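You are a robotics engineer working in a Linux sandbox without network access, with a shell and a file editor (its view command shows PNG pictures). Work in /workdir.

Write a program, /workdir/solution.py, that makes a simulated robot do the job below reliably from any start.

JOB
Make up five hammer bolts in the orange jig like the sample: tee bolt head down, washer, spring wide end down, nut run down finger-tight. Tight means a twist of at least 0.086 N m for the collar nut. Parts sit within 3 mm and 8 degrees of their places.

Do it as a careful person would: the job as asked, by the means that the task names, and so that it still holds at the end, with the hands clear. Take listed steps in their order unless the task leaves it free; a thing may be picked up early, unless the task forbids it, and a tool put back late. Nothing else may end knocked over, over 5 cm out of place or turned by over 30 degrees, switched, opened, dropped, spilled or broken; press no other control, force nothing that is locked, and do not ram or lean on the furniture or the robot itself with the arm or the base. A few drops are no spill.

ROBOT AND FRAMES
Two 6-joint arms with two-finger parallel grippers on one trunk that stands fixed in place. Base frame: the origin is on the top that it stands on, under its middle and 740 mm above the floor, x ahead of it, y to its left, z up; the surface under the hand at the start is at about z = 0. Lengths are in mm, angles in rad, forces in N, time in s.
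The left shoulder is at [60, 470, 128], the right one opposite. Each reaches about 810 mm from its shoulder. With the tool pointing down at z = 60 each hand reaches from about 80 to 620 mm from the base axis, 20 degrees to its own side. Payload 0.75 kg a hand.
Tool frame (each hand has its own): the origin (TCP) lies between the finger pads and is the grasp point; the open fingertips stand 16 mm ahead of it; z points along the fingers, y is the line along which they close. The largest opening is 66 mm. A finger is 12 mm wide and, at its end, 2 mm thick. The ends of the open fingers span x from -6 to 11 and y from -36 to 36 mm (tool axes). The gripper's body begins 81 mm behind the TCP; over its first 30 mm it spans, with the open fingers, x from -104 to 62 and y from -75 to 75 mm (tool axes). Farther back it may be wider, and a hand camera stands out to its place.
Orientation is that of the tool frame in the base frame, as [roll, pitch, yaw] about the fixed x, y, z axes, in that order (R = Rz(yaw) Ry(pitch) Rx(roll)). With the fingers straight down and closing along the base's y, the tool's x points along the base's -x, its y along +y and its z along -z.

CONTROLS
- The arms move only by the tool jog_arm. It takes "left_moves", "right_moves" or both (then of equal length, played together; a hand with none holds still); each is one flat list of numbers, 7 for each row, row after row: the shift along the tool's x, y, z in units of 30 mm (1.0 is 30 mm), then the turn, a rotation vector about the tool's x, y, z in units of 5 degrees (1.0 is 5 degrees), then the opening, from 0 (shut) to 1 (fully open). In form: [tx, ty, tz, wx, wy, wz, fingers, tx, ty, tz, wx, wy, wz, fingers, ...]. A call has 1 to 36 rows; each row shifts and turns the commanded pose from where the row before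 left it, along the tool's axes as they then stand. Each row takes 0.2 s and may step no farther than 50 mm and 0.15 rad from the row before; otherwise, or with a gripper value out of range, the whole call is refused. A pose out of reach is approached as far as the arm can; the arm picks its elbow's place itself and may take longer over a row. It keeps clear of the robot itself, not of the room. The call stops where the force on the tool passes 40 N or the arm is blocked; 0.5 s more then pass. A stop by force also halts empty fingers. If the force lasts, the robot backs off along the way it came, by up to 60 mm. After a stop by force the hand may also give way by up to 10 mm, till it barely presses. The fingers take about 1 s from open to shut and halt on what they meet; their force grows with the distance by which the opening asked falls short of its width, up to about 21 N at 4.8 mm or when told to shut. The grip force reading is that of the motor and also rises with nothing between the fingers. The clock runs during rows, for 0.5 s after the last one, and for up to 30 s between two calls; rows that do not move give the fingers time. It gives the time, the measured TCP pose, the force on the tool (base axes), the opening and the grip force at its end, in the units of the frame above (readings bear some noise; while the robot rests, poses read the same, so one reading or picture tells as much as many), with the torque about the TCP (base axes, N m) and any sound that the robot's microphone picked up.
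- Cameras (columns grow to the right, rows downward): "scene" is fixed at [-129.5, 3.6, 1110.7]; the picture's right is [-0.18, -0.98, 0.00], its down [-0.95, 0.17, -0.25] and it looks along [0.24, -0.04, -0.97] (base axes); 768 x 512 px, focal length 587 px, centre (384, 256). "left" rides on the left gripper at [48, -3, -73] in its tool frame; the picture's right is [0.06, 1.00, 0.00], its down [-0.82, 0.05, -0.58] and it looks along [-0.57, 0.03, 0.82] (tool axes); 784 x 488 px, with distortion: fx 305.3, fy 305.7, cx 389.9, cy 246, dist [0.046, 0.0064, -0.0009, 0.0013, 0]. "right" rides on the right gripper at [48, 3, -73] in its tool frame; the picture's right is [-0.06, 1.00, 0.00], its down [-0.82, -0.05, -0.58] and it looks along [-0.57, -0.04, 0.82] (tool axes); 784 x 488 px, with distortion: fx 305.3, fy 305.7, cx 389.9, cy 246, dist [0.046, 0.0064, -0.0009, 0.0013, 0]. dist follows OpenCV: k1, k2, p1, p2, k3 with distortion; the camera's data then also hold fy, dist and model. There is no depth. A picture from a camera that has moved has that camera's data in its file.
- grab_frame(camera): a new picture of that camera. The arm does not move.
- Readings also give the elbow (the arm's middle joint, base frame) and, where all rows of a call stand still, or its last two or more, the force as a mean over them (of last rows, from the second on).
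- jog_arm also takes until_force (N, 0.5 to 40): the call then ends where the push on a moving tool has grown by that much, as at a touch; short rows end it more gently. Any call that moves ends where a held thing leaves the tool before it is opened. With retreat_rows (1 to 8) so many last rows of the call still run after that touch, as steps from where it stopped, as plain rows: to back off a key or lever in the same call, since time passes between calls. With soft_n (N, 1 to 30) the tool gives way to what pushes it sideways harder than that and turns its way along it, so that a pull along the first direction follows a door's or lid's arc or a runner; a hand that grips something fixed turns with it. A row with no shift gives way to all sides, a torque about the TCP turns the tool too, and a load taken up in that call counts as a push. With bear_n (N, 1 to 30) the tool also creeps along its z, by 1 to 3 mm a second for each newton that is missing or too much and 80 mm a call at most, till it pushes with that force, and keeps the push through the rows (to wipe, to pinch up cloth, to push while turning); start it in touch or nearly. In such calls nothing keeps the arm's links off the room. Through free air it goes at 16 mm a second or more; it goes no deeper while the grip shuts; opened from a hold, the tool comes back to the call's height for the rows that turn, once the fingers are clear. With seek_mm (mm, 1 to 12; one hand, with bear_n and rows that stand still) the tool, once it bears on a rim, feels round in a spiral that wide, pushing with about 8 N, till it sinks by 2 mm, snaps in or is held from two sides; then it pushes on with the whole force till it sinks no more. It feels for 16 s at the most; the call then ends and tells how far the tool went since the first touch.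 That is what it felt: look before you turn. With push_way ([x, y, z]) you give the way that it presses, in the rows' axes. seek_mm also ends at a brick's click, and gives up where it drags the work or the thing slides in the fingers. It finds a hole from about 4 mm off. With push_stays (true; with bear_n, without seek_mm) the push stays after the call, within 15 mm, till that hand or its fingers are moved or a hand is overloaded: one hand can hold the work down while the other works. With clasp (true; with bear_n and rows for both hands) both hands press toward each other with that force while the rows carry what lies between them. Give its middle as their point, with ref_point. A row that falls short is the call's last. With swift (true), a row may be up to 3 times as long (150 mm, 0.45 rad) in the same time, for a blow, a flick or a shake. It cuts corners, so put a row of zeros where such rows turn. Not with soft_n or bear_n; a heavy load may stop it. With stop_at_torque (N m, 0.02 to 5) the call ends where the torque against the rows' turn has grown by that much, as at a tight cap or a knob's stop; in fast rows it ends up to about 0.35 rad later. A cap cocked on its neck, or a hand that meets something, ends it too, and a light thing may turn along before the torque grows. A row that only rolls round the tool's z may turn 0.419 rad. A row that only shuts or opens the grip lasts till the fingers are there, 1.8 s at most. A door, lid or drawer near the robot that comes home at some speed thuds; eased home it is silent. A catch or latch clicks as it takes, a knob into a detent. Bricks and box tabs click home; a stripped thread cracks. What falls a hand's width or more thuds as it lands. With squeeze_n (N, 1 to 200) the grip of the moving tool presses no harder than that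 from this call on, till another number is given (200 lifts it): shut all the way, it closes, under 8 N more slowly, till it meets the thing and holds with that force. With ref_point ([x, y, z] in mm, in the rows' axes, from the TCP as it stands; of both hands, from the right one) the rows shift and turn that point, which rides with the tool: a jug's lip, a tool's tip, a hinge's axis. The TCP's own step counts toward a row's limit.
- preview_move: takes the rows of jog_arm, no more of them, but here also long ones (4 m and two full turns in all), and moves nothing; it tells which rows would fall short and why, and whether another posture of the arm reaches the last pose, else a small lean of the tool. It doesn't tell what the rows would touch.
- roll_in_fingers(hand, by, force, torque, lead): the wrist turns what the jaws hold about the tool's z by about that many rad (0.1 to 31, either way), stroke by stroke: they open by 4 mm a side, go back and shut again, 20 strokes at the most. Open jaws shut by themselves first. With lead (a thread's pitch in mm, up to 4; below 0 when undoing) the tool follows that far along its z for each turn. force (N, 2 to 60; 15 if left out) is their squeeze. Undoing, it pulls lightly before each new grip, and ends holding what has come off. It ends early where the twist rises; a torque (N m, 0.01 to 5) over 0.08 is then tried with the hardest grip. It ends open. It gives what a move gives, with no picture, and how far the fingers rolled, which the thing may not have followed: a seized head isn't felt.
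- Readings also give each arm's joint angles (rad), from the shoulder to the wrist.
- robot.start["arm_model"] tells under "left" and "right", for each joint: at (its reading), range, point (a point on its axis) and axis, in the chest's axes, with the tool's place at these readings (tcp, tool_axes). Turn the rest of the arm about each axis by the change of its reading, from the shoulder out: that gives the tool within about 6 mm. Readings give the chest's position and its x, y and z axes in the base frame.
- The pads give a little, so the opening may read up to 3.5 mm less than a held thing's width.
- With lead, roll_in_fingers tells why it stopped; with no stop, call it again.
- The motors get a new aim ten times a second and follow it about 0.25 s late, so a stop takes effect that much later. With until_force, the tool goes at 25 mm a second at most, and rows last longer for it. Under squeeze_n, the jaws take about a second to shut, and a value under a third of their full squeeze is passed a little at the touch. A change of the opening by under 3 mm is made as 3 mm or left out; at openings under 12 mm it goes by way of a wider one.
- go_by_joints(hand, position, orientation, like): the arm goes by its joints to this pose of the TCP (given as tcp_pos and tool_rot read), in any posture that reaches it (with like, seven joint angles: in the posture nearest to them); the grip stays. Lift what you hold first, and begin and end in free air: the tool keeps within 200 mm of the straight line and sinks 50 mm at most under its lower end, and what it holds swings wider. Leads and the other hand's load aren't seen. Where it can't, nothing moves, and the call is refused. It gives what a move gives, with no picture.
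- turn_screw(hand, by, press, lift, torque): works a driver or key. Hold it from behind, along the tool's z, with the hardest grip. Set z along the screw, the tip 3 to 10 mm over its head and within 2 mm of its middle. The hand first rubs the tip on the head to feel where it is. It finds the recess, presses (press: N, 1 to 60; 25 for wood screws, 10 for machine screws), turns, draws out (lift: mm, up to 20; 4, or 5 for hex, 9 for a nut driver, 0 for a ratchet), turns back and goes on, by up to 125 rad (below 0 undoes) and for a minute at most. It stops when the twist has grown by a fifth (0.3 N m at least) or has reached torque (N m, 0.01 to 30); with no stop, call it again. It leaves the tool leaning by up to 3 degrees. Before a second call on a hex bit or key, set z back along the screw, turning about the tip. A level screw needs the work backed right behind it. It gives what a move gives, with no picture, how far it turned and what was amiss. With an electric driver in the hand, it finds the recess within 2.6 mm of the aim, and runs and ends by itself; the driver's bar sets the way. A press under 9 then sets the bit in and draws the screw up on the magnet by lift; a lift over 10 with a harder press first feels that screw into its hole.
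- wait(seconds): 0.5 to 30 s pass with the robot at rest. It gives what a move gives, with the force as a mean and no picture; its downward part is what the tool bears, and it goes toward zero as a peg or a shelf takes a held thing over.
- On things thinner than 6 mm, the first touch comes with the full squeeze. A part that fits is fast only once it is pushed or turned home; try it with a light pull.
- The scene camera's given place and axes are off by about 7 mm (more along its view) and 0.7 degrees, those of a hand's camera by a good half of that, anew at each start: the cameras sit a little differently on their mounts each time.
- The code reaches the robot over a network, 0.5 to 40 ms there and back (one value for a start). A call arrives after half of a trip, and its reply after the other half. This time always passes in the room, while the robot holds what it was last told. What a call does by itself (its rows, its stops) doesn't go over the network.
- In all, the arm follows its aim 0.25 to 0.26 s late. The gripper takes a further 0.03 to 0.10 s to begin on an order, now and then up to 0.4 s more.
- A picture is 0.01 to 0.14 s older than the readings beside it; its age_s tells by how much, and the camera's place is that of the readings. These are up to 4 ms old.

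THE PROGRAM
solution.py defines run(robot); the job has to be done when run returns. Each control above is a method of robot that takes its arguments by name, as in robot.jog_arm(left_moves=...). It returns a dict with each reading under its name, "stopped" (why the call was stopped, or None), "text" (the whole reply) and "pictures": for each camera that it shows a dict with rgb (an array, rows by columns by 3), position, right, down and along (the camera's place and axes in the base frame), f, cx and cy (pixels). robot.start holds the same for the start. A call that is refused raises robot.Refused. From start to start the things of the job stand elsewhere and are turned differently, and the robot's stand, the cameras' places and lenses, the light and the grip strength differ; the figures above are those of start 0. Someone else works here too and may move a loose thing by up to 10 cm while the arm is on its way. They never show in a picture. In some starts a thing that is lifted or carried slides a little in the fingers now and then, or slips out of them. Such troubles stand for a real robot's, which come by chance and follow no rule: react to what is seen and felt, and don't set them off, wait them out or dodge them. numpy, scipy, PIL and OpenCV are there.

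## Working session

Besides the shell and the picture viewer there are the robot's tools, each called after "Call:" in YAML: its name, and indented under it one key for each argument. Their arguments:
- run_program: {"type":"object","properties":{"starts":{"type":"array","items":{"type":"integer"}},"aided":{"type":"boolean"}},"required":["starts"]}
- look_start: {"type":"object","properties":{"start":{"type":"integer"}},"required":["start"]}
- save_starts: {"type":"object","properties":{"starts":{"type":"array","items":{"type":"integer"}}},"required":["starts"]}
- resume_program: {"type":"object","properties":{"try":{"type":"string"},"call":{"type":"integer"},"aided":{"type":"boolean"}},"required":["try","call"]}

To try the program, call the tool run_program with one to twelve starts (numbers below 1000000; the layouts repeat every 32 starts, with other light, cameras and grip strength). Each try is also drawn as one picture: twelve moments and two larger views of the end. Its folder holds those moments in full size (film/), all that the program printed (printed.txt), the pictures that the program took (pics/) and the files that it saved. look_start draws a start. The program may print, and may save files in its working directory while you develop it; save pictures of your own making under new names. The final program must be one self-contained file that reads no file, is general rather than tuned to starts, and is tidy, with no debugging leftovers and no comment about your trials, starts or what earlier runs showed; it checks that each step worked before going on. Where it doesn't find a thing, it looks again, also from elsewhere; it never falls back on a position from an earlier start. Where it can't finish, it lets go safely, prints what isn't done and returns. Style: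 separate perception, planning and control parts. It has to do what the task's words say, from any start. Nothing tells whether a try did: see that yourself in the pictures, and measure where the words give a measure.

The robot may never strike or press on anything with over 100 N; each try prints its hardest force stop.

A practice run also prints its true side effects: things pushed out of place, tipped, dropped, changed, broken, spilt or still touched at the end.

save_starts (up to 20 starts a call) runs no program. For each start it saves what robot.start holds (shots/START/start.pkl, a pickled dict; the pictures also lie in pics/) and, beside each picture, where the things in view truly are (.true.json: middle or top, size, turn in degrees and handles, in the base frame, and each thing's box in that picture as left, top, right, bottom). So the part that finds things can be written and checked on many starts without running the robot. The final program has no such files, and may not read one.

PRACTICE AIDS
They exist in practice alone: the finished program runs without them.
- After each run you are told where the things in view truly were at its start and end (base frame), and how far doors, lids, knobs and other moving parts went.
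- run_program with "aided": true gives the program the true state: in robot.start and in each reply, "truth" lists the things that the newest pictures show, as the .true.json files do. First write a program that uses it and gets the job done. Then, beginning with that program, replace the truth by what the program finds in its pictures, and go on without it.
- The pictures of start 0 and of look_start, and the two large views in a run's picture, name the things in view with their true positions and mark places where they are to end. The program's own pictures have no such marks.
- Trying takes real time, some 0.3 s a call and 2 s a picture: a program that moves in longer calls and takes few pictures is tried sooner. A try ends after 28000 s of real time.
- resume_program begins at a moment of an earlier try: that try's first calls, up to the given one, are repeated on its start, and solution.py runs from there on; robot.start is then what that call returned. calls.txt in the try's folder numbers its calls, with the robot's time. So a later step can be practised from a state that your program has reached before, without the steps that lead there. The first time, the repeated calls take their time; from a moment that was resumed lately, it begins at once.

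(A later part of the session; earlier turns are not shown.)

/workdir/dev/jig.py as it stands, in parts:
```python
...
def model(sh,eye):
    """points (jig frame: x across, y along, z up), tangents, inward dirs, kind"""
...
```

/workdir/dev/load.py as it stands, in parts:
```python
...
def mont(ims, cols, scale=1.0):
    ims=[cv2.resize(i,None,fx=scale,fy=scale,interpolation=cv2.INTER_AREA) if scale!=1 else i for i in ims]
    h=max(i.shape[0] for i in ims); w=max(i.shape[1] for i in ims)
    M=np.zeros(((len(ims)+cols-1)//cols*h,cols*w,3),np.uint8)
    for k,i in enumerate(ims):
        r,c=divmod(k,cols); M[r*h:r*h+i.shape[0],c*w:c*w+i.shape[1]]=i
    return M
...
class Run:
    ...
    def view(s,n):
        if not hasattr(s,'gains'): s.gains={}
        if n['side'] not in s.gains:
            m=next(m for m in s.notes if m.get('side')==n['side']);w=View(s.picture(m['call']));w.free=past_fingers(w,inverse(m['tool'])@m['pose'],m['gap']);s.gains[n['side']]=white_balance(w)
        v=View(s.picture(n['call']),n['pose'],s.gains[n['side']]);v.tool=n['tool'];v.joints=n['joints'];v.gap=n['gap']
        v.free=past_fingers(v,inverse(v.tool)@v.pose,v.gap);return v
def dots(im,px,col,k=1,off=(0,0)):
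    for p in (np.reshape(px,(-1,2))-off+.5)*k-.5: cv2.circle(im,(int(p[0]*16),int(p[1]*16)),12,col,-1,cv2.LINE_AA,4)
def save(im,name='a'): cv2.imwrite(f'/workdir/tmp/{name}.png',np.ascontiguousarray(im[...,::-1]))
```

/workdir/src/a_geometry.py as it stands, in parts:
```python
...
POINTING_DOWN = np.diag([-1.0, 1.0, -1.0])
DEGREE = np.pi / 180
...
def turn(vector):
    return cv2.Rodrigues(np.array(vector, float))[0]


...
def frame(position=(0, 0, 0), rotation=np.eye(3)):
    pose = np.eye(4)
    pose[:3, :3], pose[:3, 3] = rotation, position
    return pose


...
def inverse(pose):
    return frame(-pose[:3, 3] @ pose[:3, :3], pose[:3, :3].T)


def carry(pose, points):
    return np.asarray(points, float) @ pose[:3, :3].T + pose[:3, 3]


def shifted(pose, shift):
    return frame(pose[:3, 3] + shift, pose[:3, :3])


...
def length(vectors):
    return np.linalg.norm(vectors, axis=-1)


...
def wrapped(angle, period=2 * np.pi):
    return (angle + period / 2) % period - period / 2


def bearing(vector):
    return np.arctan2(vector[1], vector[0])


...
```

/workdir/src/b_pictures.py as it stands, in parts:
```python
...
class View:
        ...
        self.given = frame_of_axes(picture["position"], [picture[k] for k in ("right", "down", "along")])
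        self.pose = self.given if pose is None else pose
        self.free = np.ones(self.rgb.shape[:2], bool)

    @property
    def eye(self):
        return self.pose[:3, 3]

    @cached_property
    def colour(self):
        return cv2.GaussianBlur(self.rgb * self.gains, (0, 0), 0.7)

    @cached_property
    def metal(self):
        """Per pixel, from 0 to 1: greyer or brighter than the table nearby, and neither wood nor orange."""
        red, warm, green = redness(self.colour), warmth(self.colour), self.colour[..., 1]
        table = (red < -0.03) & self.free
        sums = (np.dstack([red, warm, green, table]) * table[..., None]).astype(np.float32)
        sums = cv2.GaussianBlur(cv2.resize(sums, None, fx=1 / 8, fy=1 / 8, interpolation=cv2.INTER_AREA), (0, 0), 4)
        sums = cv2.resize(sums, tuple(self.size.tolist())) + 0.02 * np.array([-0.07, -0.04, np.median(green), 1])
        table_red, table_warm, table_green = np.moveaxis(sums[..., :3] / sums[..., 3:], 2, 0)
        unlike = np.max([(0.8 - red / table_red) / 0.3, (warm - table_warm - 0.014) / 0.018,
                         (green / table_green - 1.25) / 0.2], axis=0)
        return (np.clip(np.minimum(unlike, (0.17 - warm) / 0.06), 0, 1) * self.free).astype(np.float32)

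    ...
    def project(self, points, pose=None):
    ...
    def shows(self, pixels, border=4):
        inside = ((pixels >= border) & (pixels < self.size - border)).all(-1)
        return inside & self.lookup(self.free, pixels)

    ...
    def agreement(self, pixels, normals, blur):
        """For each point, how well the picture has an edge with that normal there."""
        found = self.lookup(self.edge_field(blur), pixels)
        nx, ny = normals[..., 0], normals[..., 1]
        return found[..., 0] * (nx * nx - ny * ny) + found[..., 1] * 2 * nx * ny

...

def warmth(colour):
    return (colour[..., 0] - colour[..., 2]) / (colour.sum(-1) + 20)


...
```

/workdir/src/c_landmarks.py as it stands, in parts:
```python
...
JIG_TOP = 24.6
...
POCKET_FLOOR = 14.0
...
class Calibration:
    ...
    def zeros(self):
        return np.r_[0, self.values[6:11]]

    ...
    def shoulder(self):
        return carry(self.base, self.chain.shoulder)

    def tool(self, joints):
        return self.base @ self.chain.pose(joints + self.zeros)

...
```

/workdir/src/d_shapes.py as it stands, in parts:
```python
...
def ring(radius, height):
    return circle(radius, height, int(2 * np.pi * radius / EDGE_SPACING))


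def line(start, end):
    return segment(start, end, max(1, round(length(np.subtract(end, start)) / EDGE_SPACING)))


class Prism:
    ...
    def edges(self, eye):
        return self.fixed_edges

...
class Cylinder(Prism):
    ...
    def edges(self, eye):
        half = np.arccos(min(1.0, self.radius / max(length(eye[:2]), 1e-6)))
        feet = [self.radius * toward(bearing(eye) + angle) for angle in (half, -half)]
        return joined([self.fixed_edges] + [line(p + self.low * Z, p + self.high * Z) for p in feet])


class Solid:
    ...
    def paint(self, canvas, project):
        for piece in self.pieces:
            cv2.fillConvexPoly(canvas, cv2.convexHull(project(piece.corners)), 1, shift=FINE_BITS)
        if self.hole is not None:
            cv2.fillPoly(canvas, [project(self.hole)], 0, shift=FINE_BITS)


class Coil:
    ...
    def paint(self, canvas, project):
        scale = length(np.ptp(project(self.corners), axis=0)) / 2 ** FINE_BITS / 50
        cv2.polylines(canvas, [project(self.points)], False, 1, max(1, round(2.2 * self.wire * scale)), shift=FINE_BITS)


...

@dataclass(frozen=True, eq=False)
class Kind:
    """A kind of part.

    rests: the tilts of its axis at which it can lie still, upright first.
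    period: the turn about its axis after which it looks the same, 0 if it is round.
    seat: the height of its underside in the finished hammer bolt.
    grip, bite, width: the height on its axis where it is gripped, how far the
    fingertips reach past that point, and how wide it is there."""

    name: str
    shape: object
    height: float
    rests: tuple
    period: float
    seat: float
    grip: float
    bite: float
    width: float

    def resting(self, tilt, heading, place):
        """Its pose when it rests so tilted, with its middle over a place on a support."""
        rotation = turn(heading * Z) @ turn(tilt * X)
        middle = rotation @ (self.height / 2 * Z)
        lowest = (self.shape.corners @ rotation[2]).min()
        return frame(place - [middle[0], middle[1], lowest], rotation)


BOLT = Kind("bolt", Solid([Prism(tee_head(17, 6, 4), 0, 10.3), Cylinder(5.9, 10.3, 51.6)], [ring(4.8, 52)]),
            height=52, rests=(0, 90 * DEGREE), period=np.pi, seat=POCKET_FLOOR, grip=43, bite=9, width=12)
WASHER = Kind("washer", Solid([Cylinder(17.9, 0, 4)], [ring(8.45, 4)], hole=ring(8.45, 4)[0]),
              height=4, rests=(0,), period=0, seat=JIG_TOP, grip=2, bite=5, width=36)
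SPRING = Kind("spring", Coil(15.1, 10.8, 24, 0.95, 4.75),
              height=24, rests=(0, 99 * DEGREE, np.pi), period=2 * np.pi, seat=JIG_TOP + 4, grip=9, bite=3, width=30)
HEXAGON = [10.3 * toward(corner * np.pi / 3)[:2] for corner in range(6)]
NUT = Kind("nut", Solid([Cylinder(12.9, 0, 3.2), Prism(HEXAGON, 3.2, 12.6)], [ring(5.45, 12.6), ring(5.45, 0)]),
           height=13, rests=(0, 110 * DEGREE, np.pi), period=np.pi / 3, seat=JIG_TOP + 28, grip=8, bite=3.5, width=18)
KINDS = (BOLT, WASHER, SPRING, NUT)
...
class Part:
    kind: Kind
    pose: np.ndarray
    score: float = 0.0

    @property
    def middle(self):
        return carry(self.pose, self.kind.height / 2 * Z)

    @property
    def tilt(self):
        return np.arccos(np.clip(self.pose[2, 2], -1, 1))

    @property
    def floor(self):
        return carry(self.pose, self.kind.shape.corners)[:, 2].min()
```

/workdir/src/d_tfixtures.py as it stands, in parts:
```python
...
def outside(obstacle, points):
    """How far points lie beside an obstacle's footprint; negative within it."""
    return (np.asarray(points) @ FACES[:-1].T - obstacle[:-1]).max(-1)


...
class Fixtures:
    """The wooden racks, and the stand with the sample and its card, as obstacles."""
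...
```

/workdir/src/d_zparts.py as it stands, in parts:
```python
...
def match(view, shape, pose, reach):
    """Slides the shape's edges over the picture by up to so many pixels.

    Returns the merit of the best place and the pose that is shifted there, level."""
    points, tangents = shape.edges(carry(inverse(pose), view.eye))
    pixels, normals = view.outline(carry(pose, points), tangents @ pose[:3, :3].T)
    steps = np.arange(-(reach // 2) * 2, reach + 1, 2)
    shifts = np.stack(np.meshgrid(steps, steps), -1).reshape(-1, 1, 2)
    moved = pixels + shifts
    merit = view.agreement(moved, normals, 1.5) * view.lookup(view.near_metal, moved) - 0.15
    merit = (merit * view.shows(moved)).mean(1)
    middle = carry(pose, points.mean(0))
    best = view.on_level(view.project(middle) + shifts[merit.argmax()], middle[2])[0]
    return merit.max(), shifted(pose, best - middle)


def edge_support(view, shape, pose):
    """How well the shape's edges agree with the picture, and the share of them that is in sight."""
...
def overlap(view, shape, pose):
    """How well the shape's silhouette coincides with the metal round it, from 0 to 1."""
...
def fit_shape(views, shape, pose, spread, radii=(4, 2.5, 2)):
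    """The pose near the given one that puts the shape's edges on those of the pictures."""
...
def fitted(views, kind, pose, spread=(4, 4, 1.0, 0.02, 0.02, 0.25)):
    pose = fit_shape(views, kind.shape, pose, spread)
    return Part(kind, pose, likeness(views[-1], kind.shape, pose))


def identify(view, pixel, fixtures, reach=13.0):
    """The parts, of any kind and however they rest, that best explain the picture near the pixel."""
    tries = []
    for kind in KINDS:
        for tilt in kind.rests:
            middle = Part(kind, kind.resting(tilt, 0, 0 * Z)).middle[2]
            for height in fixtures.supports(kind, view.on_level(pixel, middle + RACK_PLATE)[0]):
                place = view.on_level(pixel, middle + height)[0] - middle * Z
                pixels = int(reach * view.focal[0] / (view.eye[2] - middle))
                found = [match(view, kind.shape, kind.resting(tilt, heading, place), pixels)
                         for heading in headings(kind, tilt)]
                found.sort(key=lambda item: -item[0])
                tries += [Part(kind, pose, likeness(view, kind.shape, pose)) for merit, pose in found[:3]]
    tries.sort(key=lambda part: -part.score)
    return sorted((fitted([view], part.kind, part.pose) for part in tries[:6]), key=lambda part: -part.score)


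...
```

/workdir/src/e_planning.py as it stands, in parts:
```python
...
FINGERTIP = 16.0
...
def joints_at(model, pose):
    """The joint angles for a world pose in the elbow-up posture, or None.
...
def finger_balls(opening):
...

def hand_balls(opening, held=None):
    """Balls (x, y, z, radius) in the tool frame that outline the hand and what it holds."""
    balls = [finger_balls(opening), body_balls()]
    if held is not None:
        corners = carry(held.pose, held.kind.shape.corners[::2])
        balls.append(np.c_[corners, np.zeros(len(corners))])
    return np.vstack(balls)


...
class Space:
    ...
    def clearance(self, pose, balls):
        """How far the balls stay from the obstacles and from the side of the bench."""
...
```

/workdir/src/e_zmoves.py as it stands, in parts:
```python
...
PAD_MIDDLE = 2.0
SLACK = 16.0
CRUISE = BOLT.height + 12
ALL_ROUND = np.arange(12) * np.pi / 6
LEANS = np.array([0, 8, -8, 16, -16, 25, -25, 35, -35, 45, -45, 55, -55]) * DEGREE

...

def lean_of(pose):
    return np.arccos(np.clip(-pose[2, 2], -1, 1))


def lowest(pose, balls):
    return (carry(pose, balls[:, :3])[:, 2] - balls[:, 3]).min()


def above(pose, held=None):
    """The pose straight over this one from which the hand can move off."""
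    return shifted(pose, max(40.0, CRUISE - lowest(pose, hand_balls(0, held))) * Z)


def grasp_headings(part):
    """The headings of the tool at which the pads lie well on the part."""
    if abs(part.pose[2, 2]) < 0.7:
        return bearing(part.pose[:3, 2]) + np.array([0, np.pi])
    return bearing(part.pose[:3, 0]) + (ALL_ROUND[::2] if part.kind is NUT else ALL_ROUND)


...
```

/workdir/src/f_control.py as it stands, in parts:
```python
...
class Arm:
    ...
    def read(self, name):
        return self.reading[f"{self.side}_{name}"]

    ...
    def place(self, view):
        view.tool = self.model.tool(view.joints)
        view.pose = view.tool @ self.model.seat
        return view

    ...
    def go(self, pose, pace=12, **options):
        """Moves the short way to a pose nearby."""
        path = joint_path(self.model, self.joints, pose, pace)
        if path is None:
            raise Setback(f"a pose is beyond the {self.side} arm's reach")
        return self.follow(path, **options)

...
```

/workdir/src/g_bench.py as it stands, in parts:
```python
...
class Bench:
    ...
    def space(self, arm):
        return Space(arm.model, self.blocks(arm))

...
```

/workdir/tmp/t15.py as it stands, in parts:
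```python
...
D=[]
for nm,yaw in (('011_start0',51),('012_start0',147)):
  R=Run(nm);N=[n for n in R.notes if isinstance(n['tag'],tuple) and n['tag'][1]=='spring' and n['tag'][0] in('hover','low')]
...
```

```bash
cd /workdir && python3 - <<'EOF'
p='src/e_zmoves.py';s=open(p).read()
a=s.index("@dataclass\nclass Move:");b=s.index("def lean_of(")
s=s[:a]+'''@dataclass
class Move:
    """A part, and the tool's poses when it takes it and when it lets it go."""

    part: Part
    grasp: np.ndarray
    release: np.ndarray

    @property
    def held(self):
        """The part in the tool frame."""
        return Part(self.part.kind, inverse(self.grasp) @ self.part.pose)


'''+s[b:]
a=s.index("def grasp_headings(");
s=s[:a]+'''def leaning(heading, lean):
    return turn(heading * Z) @ turn(lean * Y) @ POINTING_DOWN


def heading_of(pose):
    return bearing(np.cross(pose[:3, 1], Z))


def grasps(part, ground):
    """The tool's poses with the pads well on the part and the fingertips clear of the ground."""
    kind = part.kind
    if part.lying:
        headings = bearing(part.pose[:3, 2]) + np.array([0, np.pi])
    else:
        headings = bearing(part.pose[:3, 0]) + (ALL_ROUND[::2] if kind is NUT else ALL_ROUND)
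    for heading, lean in itertools.product(headings, LEANS):
        rotation = leaning(heading, lean)
        pad = [0.0 if kind is NUT else PAD_MIDDLE, 0, FINGERTIP - kind.bite]
        pose = frame(carry(part.pose, part.grip * Z) - rotation @ pad, rotation)
        yield shifted(pose, max(0.0, ground + 0.4 - lowest(pose, FINGERTIPS)) * Z)


def seated(held, rotation, pocket):
    """The tool's pose at which the held part sits over the pocket, with about that rotation."""
    if held.kind is not NUT:
        axis = rotation @ held.pose[:3, 2]
        rotation = turn(np.cross(axis, Z)) @ rotation
    if held.kind is BOLT:
        rotation = turn(wrapped(np.pi / 2 - bearing(rotation @ held.pose[:3, 0]), np.pi) * Z) @ rotation
    return frame(pocket + held.kind.seat * Z - rotation @ held.pose[:3, 3], rotation)


def onto_pocket(held, pocket):
    """The tool's poses that seat an upright part over the pocket."""
    lean = -np.arctan2(held.pose[0, 2], -held.pose[2, 2])
    if abs(lean) < (0.03 if held.kind is NUT else 0.3):
        for heading in (0, np.pi) if held.kind is BOLT else ALL_ROUND:
            yield 0.0, seated(held, leaning(heading, lean), pocket)


def lowered(held, rotation, spot):
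    """The tool's pose that has the held part over the spot and as low as the hand allows."""
    pose = frame(spot - rotation @ held.middle, rotation)
    balls = hand_balls(0)
    low = min(carry(pose @ held.pose, held.kind.shape.corners)[:, 2].min(),
              lowest(pose, FINGERTIPS), lowest(pose, balls[len(FINGERTIPS):]) - 4)
    return shifted(pose, (0.5 - low) * Z)


def onto_table(held, spot):
    """The tool's poses that stand the part on the spot, or bring it nearer to standing; with costs."""
    standing = -np.arctan2(held.pose[0, 2], -held.pose[2, 2])
    tilts = [(0, 0), (held.kind.rights_from, 6)] + [(95 * DEGREE, 30)] * int(abs(standing) > 2)
    for tilt, cost in tilts if abs(standing) > 0.9 else tilts[:1]:
        lean = standing - np.sign(standing) * tilt
        if abs(lean) < LEANS.max() + 0.02:
            pose = lowered(held, leaning(0, lean), 0 * Z)
            fall = Part(held.kind, pose @ held.pose).floor
            for heading in ALL_ROUND:
                yield cost + fall / 2, frame(spot, turn(heading * Z)) @ pose


def strain(model, pose):
    """How awkward a pose is for the arm: leaning, and looking back at the shoulder."""
    twist = wrapped(heading_of(pose) - bearing(pose[:3, 3] - model.shoulder))
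    return (lean_of(pose) / (12 * DEGREE)) ** 2 + (twist / (100 * DEGREE)) ** 2


def approachable(space, pose, opening, margin, held):
    """Whether the hand can come straight down to the pose and go straight up from it."""
    balls, top = hand_balls(opening), above(pose, held)
    return (joints_at(space.model, top) is not None and joints_at(space.model, pose) is not None
            and lowest(pose, balls[len(FINGERTIPS):]) > 2
            and all(space.clearance(shifted(pose, rise * Z), balls) >= margin
                    for rise in np.linspace(0, top[2, 3] - pose[2, 3], 4)))


def plan_move(space, part, ground, releases):
    """The easiest move that takes the part and lets it go at one of releases(held), or None."""
    options = []
    for grasp in grasps(part, ground):
        if joints_at(space.model, grasp) is not None:
            options += [(cost + strain(space.model, grasp) + strain(space.model, release), Move(part, grasp, release))
                        for cost, release in releases(Move(part, grasp, grasp).held)]
    options.sort(key=lambda option: option[0])
    known = {}

    def works(pose, margin, held):
        key = (margin, np.round(pose * [50, 50, 50, 0.5]).astype(int).tobytes())
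        if key not in known:
            known[key] = approachable(space, pose, part.width + SLACK, margin, held)
        return known[key]

    for margin, (_, move) in itertools.product((7.0, 2.0), options):
        if works(move.release, margin, move.held) and works(move.grasp, margin, move.held):
            return move
    return None


def free_spots(models, obstacles, near):
    """Free places on the table, first those that lie nearest to both arms and to a place."""
    grid = np.stack(np.meshgrid(np.arange(-240, 150, 20.0), np.arange(-400, 400, 25.0), [0]), -1).reshape(-1, 3)
    room = np.min([outside(obstacle, grid) for obstacle in obstacles], axis=0)
    reach = np.max([length((grid - model.shoulder)[:, :2]) for model in models], axis=0)
    cost = reach + 0.05 * length(grid - near) - np.minimum(room, 75)
    chosen = []
    for spot in grid[np.argsort(cost)][room[np.argsort(cost)] > 45]:
        if all(length(spot - other) > 45 for other in chosen):
            chosen.append(spot)
    return chosen[:10]
'''
s=s.replace("def hand_balls","def hand_balls")
s=s.replace("CRUISE = BOLT.height + 12\n","CRUISE = BOLT.height + 12\nFINGERTIPS = finger_balls(0)[:12]\n")
open(p,'w').write(s)

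p='src/d_shapes.py';s=open(p).read()
s=s.replace('''    seat: the height of its underside in the finished hammer bolt.
    grip, bite, width: the height on its axis where it is gripped, how far the
    fingertips reach past that point, and how wide it is there."""''','''    rights_from: a tilt from which it falls back on its underside.
    seat: the height of its underside in the finished hammer bolt.
    grips: the height on its axis where it is gripped and its width there, upright and otherwise.
    bite: how far the fingertips reach past that height."""''')
s=s.replace('''    seat: float
    grip: float
    bite: float
    width: float
''','''    rights_from: float
    seat: float
    grips: tuple
    bite: float
''')
s=s.replace("period=np.pi, seat=POCKET_FLOOR, grip=43, bite=9, width=12)","period=np.pi, rights_from=4 * DEGREE,\n            seat=POCKET_FLOOR, grips=((43, 12), (40, 12)), bite=9)")
s=s.replace("period=0, seat=JIG_TOP, grip=2, bite=5, width=36)","period=0, rights_from=0,\n              seat=JIG_TOP, grips=((2, 36), (2, 36)), bite=5)")
s=s.replace("period=2 * np.pi, seat=JIG_TOP + 4, grip=9, bite=3, width=30)","period=2 * np.pi, rights_from=28 * DEGREE,\n              seat=JIG_TOP + 4, grips=((9, 30), (9, 30)), bite=3)")
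s=s.replace("period=np.pi / 3, seat=JIG_TOP + 28, grip=8, bite=3.5, width=18)","period=np.pi / 3, rights_from=35 * DEGREE,\n           seat=JIG_TOP + 28, grips=((8, 18), (2.5, 26)), bite=3.5)")
s=s.replace('''    @property
    def floor(self):''','''    @property
    def upright(self):
        return self.tilt < 0.5

    @property
    def lying(self):
        return 0.5 <= self.tilt < np.pi - 0.5

    @property
    def grip(self):
        return self.kind.grips[0 if self.upright else 1][0]

    @property
    def width(self):
        return self.kind.grips[0 if self.upright else 1][1]

    @property
    def floor(self):''')
open(p,'w').write(s)
EOF
cat > tmp/t16.py <<'EOF'
exec(open('/workdir/dev/load.py').read())
for lean in (0,.3,-.3):
  for tilt in (0,1.57,3.14):
    part=Part(SPRING,SPRING.resting(tilt,.3,0*Z));g=frame(part.middle,leaning(bearing(part.pose[:3,2]) if part.lying else .5,lean));h=Move(part,g,g).held
    st=-np.arctan2(h.pose[0,2],-h.pose[2,2]);print(lean,tilt,round(st,2),(leaning(0,st)@h.pose[:3,2]).round(2),(leaning(0,-st)@h.pose[:3,2]).round(2), round(heading_of(g),2))
EOF
python3 tmp/t16.py
```

```text
0 0 -0.0 [0. 0. 1.] [0. 0. 1.] 0.5
0 1.57 1.57 [ 0.  0. -1.] [-0.  0.  1.] -1.27
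0 3.14 -3.14 [ 0. -0.  1.] [-0. -0.  1.] 0.5
0.3 0 -0.3 [-0.56  0.    0.83] [0. 0. 1.] 0.5
0.3 1.57 1.27 [ 0.57  0.   -0.82] [0. 0. 1.] -1.27
0.3 3.14 2.84 [-0.56 -0.    0.83] [-0. -0.  1.] 0.5
-0.3 0 0.3 [0.56 0.   0.83] [-0.  0.  1.] 0.5
-0.3 1.57 1.87 [-0.56  0.   -0.83] [-0.  0.  1.] -1.27
-0.3 3.14 -2.84 [ 0.57 -0.    0.82] [-0. -0.  1.] 0.5
```

```bash
cd /workdir && python3 - <<'EOF'
p='src/e_zmoves.py';s=open(p).read()
s=s.replace("lean = -np.arctan2(held.pose[0, 2], -held.pose[2, 2])","lean = standing_lean(held)").replace("standing = -np.arctan2(held.pose[0, 2], -held.pose[2, 2])","standing = standing_lean(held)")
s=s.replace('''def seated(''','''def standing_lean(held):
    """The tool's lean at which the held part stands upright."""
    return np.arctan2(held.pose[0, 2], -held.pose[2, 2])


def seated(''')
open(p,'w').write(s)
EOF
python3 - <<'EOF'
exec(open('/workdir/dev/load.py').read())
R=Run('012_start0');K={k.name:k for k in KINDS};ims=[]
for n in R.notes:
    if isinstance(n['tag'],tuple) and n['tag'][1] in('bolt','washer') and n['tag'][0] in('hover','low','over','done'):
        v=R.view(n);P=n['tag'][2];k=K[n['tag'][1]]
        if n['tag'][0]=='over': P=v.tool@P
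        f=fitted([v],k,P);c=np.clip(v.project(f.middle).astype(int)-[80,90],0,None)
        im=v.rgb.copy();m=np.dstack([np.uint8(v.metal*255)]*3);e=carry(f.pose,k.shape.edges(carry(inverse(f.pose),v.eye))[0])
        t=[cv2.resize(i[c[1]:c[1]+180,c[0]:c[0]+160],None,fx=2,fy=2) for i in(im,m)];dots(t[1],v.project(e),(255,0,0),2,c);ims+=t
        print(n['tag'][:2],round(f.score,2),np.round(edge_support(v,k.shape,f.pose),2),round(overlap(v,k.shape,f.pose),2))
save(mont(ims,4,.85))
EOF
```

```text
('hover', 'bolt') 0.21 [0.59 1.  ] 0.28
('low', 'bolt') 0.21 [0.57 1.  ] 0.28
('over', 'bolt') 0.19 [0.43 0.62] 0.35
('done', 'bolt') 0.4 [0.63 1.  ] 0.51
('hover', 'washer') 0.1 [0.91 1.  ] 0.1
('low', 'washer') 0.14 [0.79 1.  ] 0.15
('over', 'washer') 0.34 [0.76 0.82] 0.39
('done', 'washer') 0.37 [0.71 1.  ] 0.44
```

View /workdir/tmp/a.png

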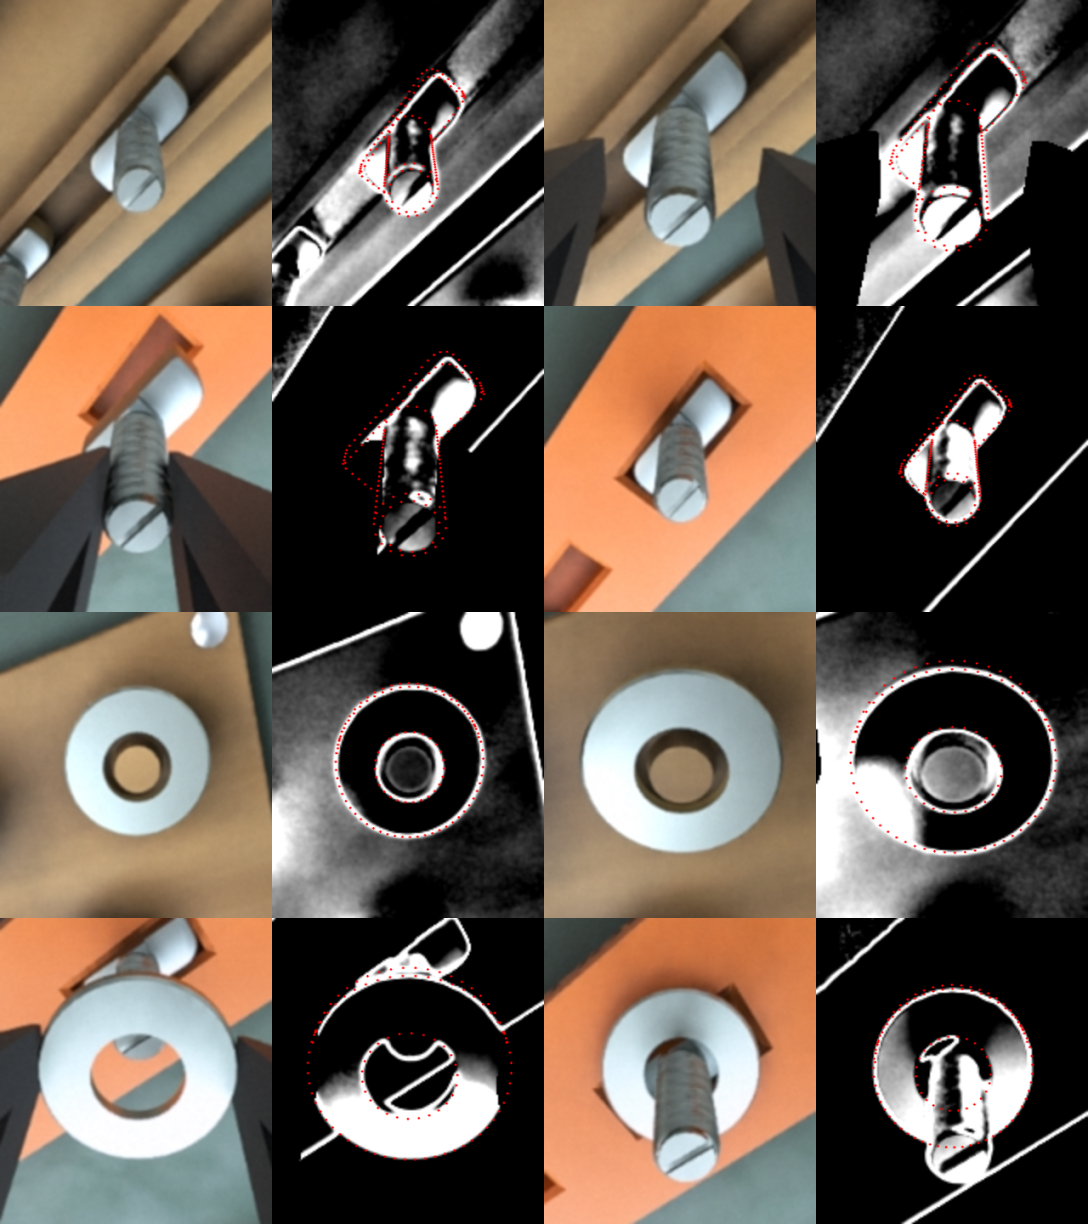

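```bash
cd /workdir && cat > tmp/t17.py <<'EOF'
exec(open('/workdir/dev/load.py').read())
K={'tee bolt':BOLT,'wide washer':WASHER,'cone spring':SPRING,'collar nut':NUT};ims=[]
for name in sorted(glob.glob('runs/010*'))+['runs/009_start22']:
    R=Run(name[5:]);S=[R.view(n) for n in R.notes if n['tag']=='sweep'];T=R.notes[-1]['things']
    w=np.array([t['centre'] for t in T if t['name']=='wide washer']);off=np.array([40,245,0])-w.min(0)*[1,1,0]
    H={k:[] for k in('steel','spring','all')}
    for v in S:
        c=v.colour;s=c.sum(2)+20;f=np.dstack([(c[...,0]-c[...,2])/s,(c[...,1]-(c[...,0]+c[...,2])/2)/s]);H['all'].append(f[:160][::2,::2].reshape(-1,2))
        for t in T:
            k=K.get(t['name'])
            if not k or t['tilt']>5: continue
            P=frame(np.array(t['centre'])+off-k.height/2*Z,turn(t['yaw']*DEGREE*Z));px=v.project(carry(P,k.shape.corners))
            if not v.shows(px).all() or length((P[:3,3]-v.eye)[:2])>300: continue
            P=fit_shape([v],k.shape,P,(2,2,.1,.01,.01,.05));can=np.zeros(v.free.shape,np.uint8);k.shape.paint(can,lambda p:np.int32(v.project(carry(P,p))*16))
            can=cv2.erode(can,np.ones((3,3) if k is SPRING else (5,5)));H['spring' if k is SPRING else 'steel'].append(f[can>0])
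    im=np.zeros((240,400,3),np.uint8)
    for ch,k in enumerate(('steel','all','spring')):
        d=np.vstack(H[k]);h=np.histogram2d(d[:,1],d[:,0],(120,200),((-.04,.12),(-.12,.28)))[0][::-1];im[...,ch]=cv2.resize(np.uint8(255*(h/h.max())**.35),None,fx=2,fy=2)
    for x in (0,.1,.2): cv2.line(im,(int((x+.12)*1000),0),(int((x+.12)*1000),239),(90,90,90))
    for y in (0,.04): cv2.line(im,(0,int((.12-y)*1500)),(399,int((.12-y)*1500)),(90,90,90))
    ims.append(im)
save(mont(ims,3))
EOF
python3 tmp/t17.py
```

```text
(no output)
```

View /workdir/tmp/a.png

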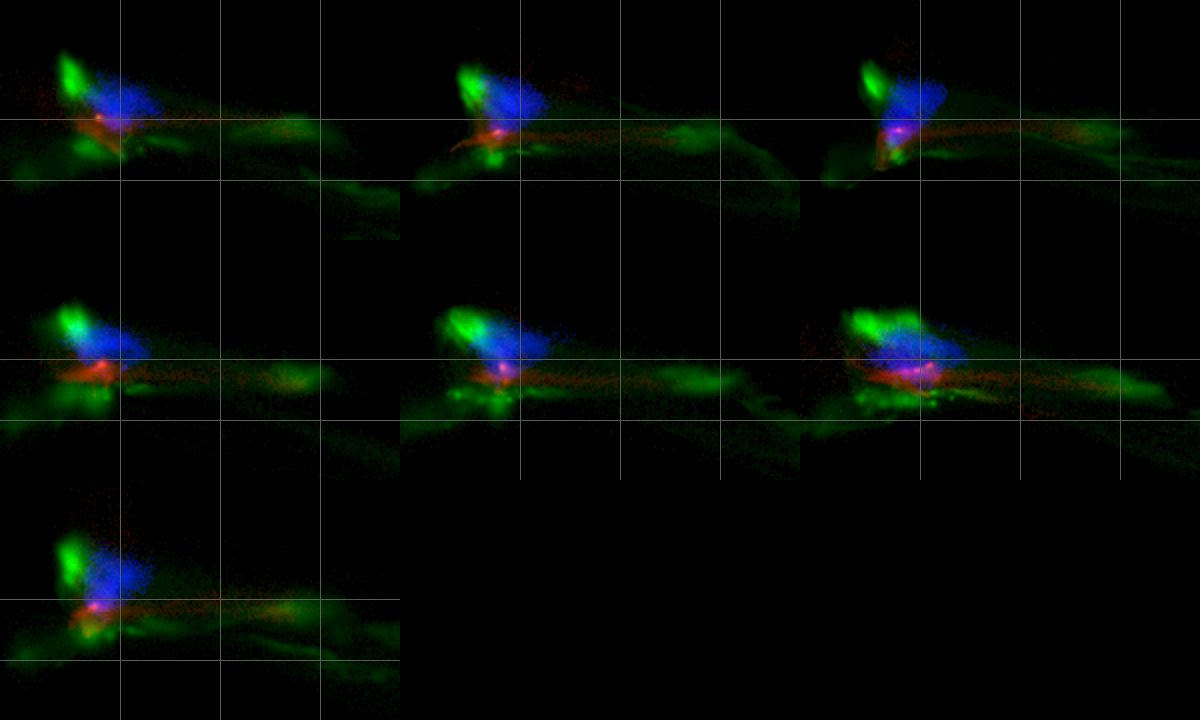

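```bash
cd /workdir && python3 - <<'EOF'
p='src/b_pictures.py';s=open(p).read()
a=s.index('        """Per pixel, from 0 to 1: greyer');b=s.index("    @cached_property\n    def near_metal")
s=s[:a]+'''        """Per pixel, from 0 to 1: greyer, yellower or brighter than the table nearby, and not wood or orange."""
        green, warm, light = greenness(self.colour), warmth(self.colour), self.colour[..., 1]
        table = (green > 0.05) & (warm < 0.01) & self.free
        sums = (np.dstack([green, warm, light, table]) * table[..., None]).astype(np.float32)
        sums = cv2.GaussianBlur(cv2.resize(sums, None, fx=1 / 8, fy=1 / 8, interpolation=cv2.INTER_AREA), (0, 0), 4)
        sums = cv2.resize(sums, tuple(self.size.tolist())) + 0.02 * np.array([0.065, -0.04, np.median(light), 1])
        table_green, table_warm, table_light = np.moveaxis(sums[..., :3] / sums[..., 3:], 2, 0)
        unlike = np.max([(0.85 - green / table_green) / 0.17, (warm - table_warm - 0.014) / 0.018,
                         (light / table_light - 1.25) / 0.2], axis=0)
        return (np.clip(np.minimum(unlike, (0.13 - warm) / 0.05), 0, 1) * self.free).astype(np.float32)

'''+s[b:]
s=s.replace('''def warmth(colour):''','''def greenness(colour):
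    return (colour[..., 1] - (colour[..., 0] + colour[..., 2]) / 2) / (colour.sum(-1) + 20)


def warmth(colour):''')
open(p,'w').write(s)
p='src/d_shapes.py';s=open(p).read()
s=s.replace("Cylinder(5.9, 10.3, 51.6)], [ring(4.8, 52)]","Cylinder(5.75, 10.3, 51.6)], [ring(4.9, 52)]")
open(p,'w').write(s)
p='src/d_zparts.py';s=open(p).read()
s=s.replace('''    steps = np.arange(-(reach // 2) * 2, reach + 1, 2)
''','''    step = max(2, round(reach / 7))
    steps = np.arange(-(reach // step), reach // step + 1) * step
''').replace("view.agreement(moved, normals, 1.5)","view.agreement(moved, normals, 0.75 * step)")
open(p,'w').write(s)
EOF
OMP_NUM_THREADS=1 OPENBLAS_NUM_THREADS=1 python3 tmp/t14.py | cut -c1-130
python3 - <<'EOF'
exec(open('/workdir/dev/load.py').read())
import time
R=Run('012_start0');K={k.name:k for k in KINDS};ims=[]
for n in R.notes:
    if isinstance(n['tag'],tuple) and n['tag'][0] in('hover','low','over','done'):
        v=R.view(n);P=n['tag'][2];k=K[n['tag'][1]]
        if n['tag'][0]=='over': P=v.tool@P
        f=fitted([v],k,P)
        print(n['tag'][:2],round(f.score,2),np.round(edge_support(v,k.shape,f.pose),2),round(overlap(v,k.shape,f.pose),2),end=' ')
        if n['tag'][0]=='hover':
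            t=time.time();print([(p.kind.name,round(p.score,2),round(p.tilt,1),round(p.floor,1)) for p in identify(v,v.project(f.middle),Fixtures(*n['state']['fixtures']))],round(time.time()-t,1),end='')
        print()
EOF
```

```text
runs/010_start10 52s
  bolt 0.64/2 0.58/2 0.50/2 0.49/1 0.47/1 0.20?[263, 71, 25] 0.18?[-279, -42, 26] 0.20t89?[-111, 386, 12] 0.15?[239, 70, 29] (10)
  washer 0.77/1 0.76/1 0.73/2 0.72/1 0.65/0 (5)
  spring 0.61/2 0.59/1 0.55/2 0.54/1 0.48/1 0.29?[124, -622, 12] 0.24?[8, -617, 18] 0.21?[71, -626, 12] 0.16t97?[254, -110, 13] (9
  nut 0.69/1 0.68/2 0.66?[139, -273, 7] 0.60/3 0.57/1 0.30?[-60, -623, 7] 0.34t114?[221, -96, 10] 0.24t110?[62, -606, 17] 0.23t113
runs/010_start2 37s
  bolt 0.64/1 0.56/2 0.55/2 0.52/1 0.48/2 0.30?[-268, 60, 26] 0.23?[218, -92, 26] 0.18?[241, -55, 25] 0.15/30 (9)
  washer 0.81/1 0.79/1 0.77/1 0.75/1 0.75/1 (5)
  spring 0.51/2 0.46/1 0.45/1 0.44/1 0.40/2 0.24t99?[248, 31, 14] (6)
  nut 0.76/2 0.74/2 0.72/1 0.71/2 0.66/1 0.28t115?[117, 391, 10] 0.26t115?[-22, 389, 15] 0.24t106?[-12, 185, 13] 0.22t114?[-109, 3
runs/010_start20 46s
  bolt 0.64/2 0.60/2 0.52/1 0.49/1 0.45/1 0.27?[-2, -169, 28] 0.20?[-279, 60, 25] 0.19?[-107, 218, 23] (8)
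  washer 0.80/1 0.78/1 0.76/1 0.75/1 0.75/1 (5)
  spring 0.61/2 0.54/2 0.50/0 0.45/1 0.41/0 0.24?[20, -163, 15] 0.22t99?[251, 28, 14] 0.19t101?[254, -50, 14] (8)
  nut 0.70?[125, -263, 7] 0.67?[38, -385, 7] 0.67?[277, -132, 7] 0.63/1 0.61?[127, -214, 7] 0.25t114?[-21, 391, 9] 0.22t113?[-110,
runs/010_start25 38s
  bolt 0.60/2 0.55/3 0.50/2 0.50/3 0.46/2 0.26t91?[-309, 55, 6] 0.14?[-26, 219, 30] (7)
  washer 0.82/1 0.80/1 0.79/1 0.76/1 0.75/1 (5)
  spring 0.51/2 0.50/3 0.47/3 0.44/1 0.40/1 0.30t99?[-214, 53, 14] (6)
  nut 0.76/2 0.69?[111, -378, 6] 0.69?[17, -389, 6] 0.68?[129, -294, 6] 0.67?[61, -160, 7] 0.28t115?[-18, 392, 8] 0.27t115?[114, 3
runs/010_start30 39s
  bolt 0.63/0 0.62/1 0.54/1 0.52/1 0.48/1 0.24?[-269, -57, 27] 0.20t89?[-109, 390, 6] 0.20t86?[-2, 239, 8] 0.16?[220, -108, 25] (1
  washer 0.80/1 0.78/2 0.76/1 0.75/1 0.66/1 0.21?[1, -637, 2] 0.16?[260, 54, 0] (7)
  spring 0.58/1 0.53/1 0.49/3 0.48/1 0.46/2 0.30?[124, -624, 12] 0.31t100?[-353, -48, 13] 0.25t180?[-36, -622, 11] 0.22t99?[83, -6
  nut 0.75?[252, -386, 5] 0.73/1 0.68?[87, -256, 7] 0.68/1 0.67?[96, -382, 7] 0.30?[-60, -624, 6] 0.22t112?[-39, -111, 9] 0.20t109
runs/010_start8 41s
  bolt 0.59/1 0.56/1 0.53/2 0.52/2 0.48/1 0.22?[-270, 43, 28] 0.21?[-2, -181, 25] 0.13?[-23, 218, 32] (8)
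  washer 0.81/1 0.78/1 0.77/2 0.76/1 0.76/1 (5)
  spring 0.61/1 0.60/1 0.56/1 0.52/2 0.47/1 0.19t99?[256, 30, 14] 0.16t98?[-42, -43, 14] (7)
  nut 0.69?[178, -259, 9] 0.63/2 0.61/5 0.51/1 0.41?[282, -93, 9] 0.35t107?[135, -38, 13] 0.25t106?[-13, 184, 11] 0.25t111?[-40, 1
runs/009_start22 40s
  bolt 0.60/1 0.57/1 0.52/1 0.52/1 0.46t92/1 0.29?[238, -80, 26] 0.17?[-18, 221, 27] (7)
  washer 0.81/1 0.78/1 0.78/1 0.76/1 0.76/1 (5)
  spring 0.58/2 0.53/1 0.52/1 0.50/1 0.49/2 0.26t98?[-358, 49, 14] (6)
  nut 0.71/2 0.71?[265, -134, 6] 0.69/0 0.67/1 0.60?[152, -442, 5] 0.34t112?[-39, -55, 9] 0.31t103?[2, 184, 11] 0.28t115?[-21, 392

('hover', 'bolt') 0.6 [0.58 1.  ] 0.79 [('bolt', np.float64(0.65), np.float64(0.0), np.float64(6.2)), ('bolt', np.float64(0.43), np.float64(0.0), np.float64(6.1)), ('bolt', np.float64(0.39), np.float64(0.0), np.float64(6.2)), ('nut', np.float64(0.36), np.float64(0.0), np.float64(4.1)), ('nut', np.float64(0.34), np.float64(0.0), np.float64(3.0)), ('nut', np.float64(0.29), np.float64(3.1), np.float64(5.0))] 0.6
('low', 'bolt') 0.6 [0.58 1.  ] 0.79 
('over', 'bolt') 0.49 [0.53 0.63] 0.81 
('done', 'bolt') 0.65 [0.62 1.  ] 0.82 
('hover', 'washer') 0.86 [0.91 1.  ] 0.9 [('washer', np.float64(0.87), np.float64(0.0), np.float64(17.3)), ('washer', np.float64(0.52), np.float64(0.0), np.float64(6.0)), ('spring', np.float64(0.27), np.float64(0.0), np.float64(6.4)), ('spring', np.float64(0.26), np.float64(0.0), np.float64(6.3)), ('spring', np.float64(0.26), np.float64(0.0), np.float64(6.9)), ('spring', np.float64(0.22), np.float64(3.1), np.float64(6.5))] 0.6
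('low', 'washer') 0.72 [0.79 1.  ] 0.81 
('over', 'washer') 0.69 [0.76 0.82] 0.79 
('done', 'washer') 0.59 [0.73 1.  ] 0.69 
('hover', 'spring') 0.63 [0.58 1.  ] 0.82 [('spring', np.float64(0.64), np.float64(0.0), np.float64(-0.7)), ('spring', np.float64(0.63), np.float64(0.0), np.float64(-0.9)), ('spring', np.float64(0.62), np.float64(0.0), np.float64(-0.7)), ('washer', np.float64(0.36), np.float64(0.0), np.float64(0.0)), ('spring', np.float64(0.32), np.float64(3.1), np.float64(-0.9)), ('spring', np.float64(0.31), np.float64(3.1), np.float64(-0.5))] 0.5
('low', 'spring') 0.49 [0.56 1.  ] 0.65 
('over', 'spring') 0.33 [0.47 0.9 ] 0.48 
('done', 'spring') 0.35 [0.49 1.  ] 0.5 
('hover', 'nut') 0.75 [0.78 1.  ] 0.85 [('nut', np.float64(0.75), np.float64(0.0), np.float64(-1.3)), ('nut', np.float64(0.74), np.float64(0.0), np.float64(-0.7)), ('nut', np.float64(0.72), np.float64(0.0), np.float64(-0.5)), ('nut', np.float64(0.61), np.float64(3.1), np.float64(-0.3)), ('nut', np.float64(0.6), np.float64(3.1), np.float64(-0.2)), ('nut', np.float64(0.6), np.float64(3.1), np.float64(-0.2))] 0.6
('low', 'nut') 0.77 [0.8 1. ] 0.87 
('over', 'nut') 0.35 [0.72 0.55] 0.55 
```

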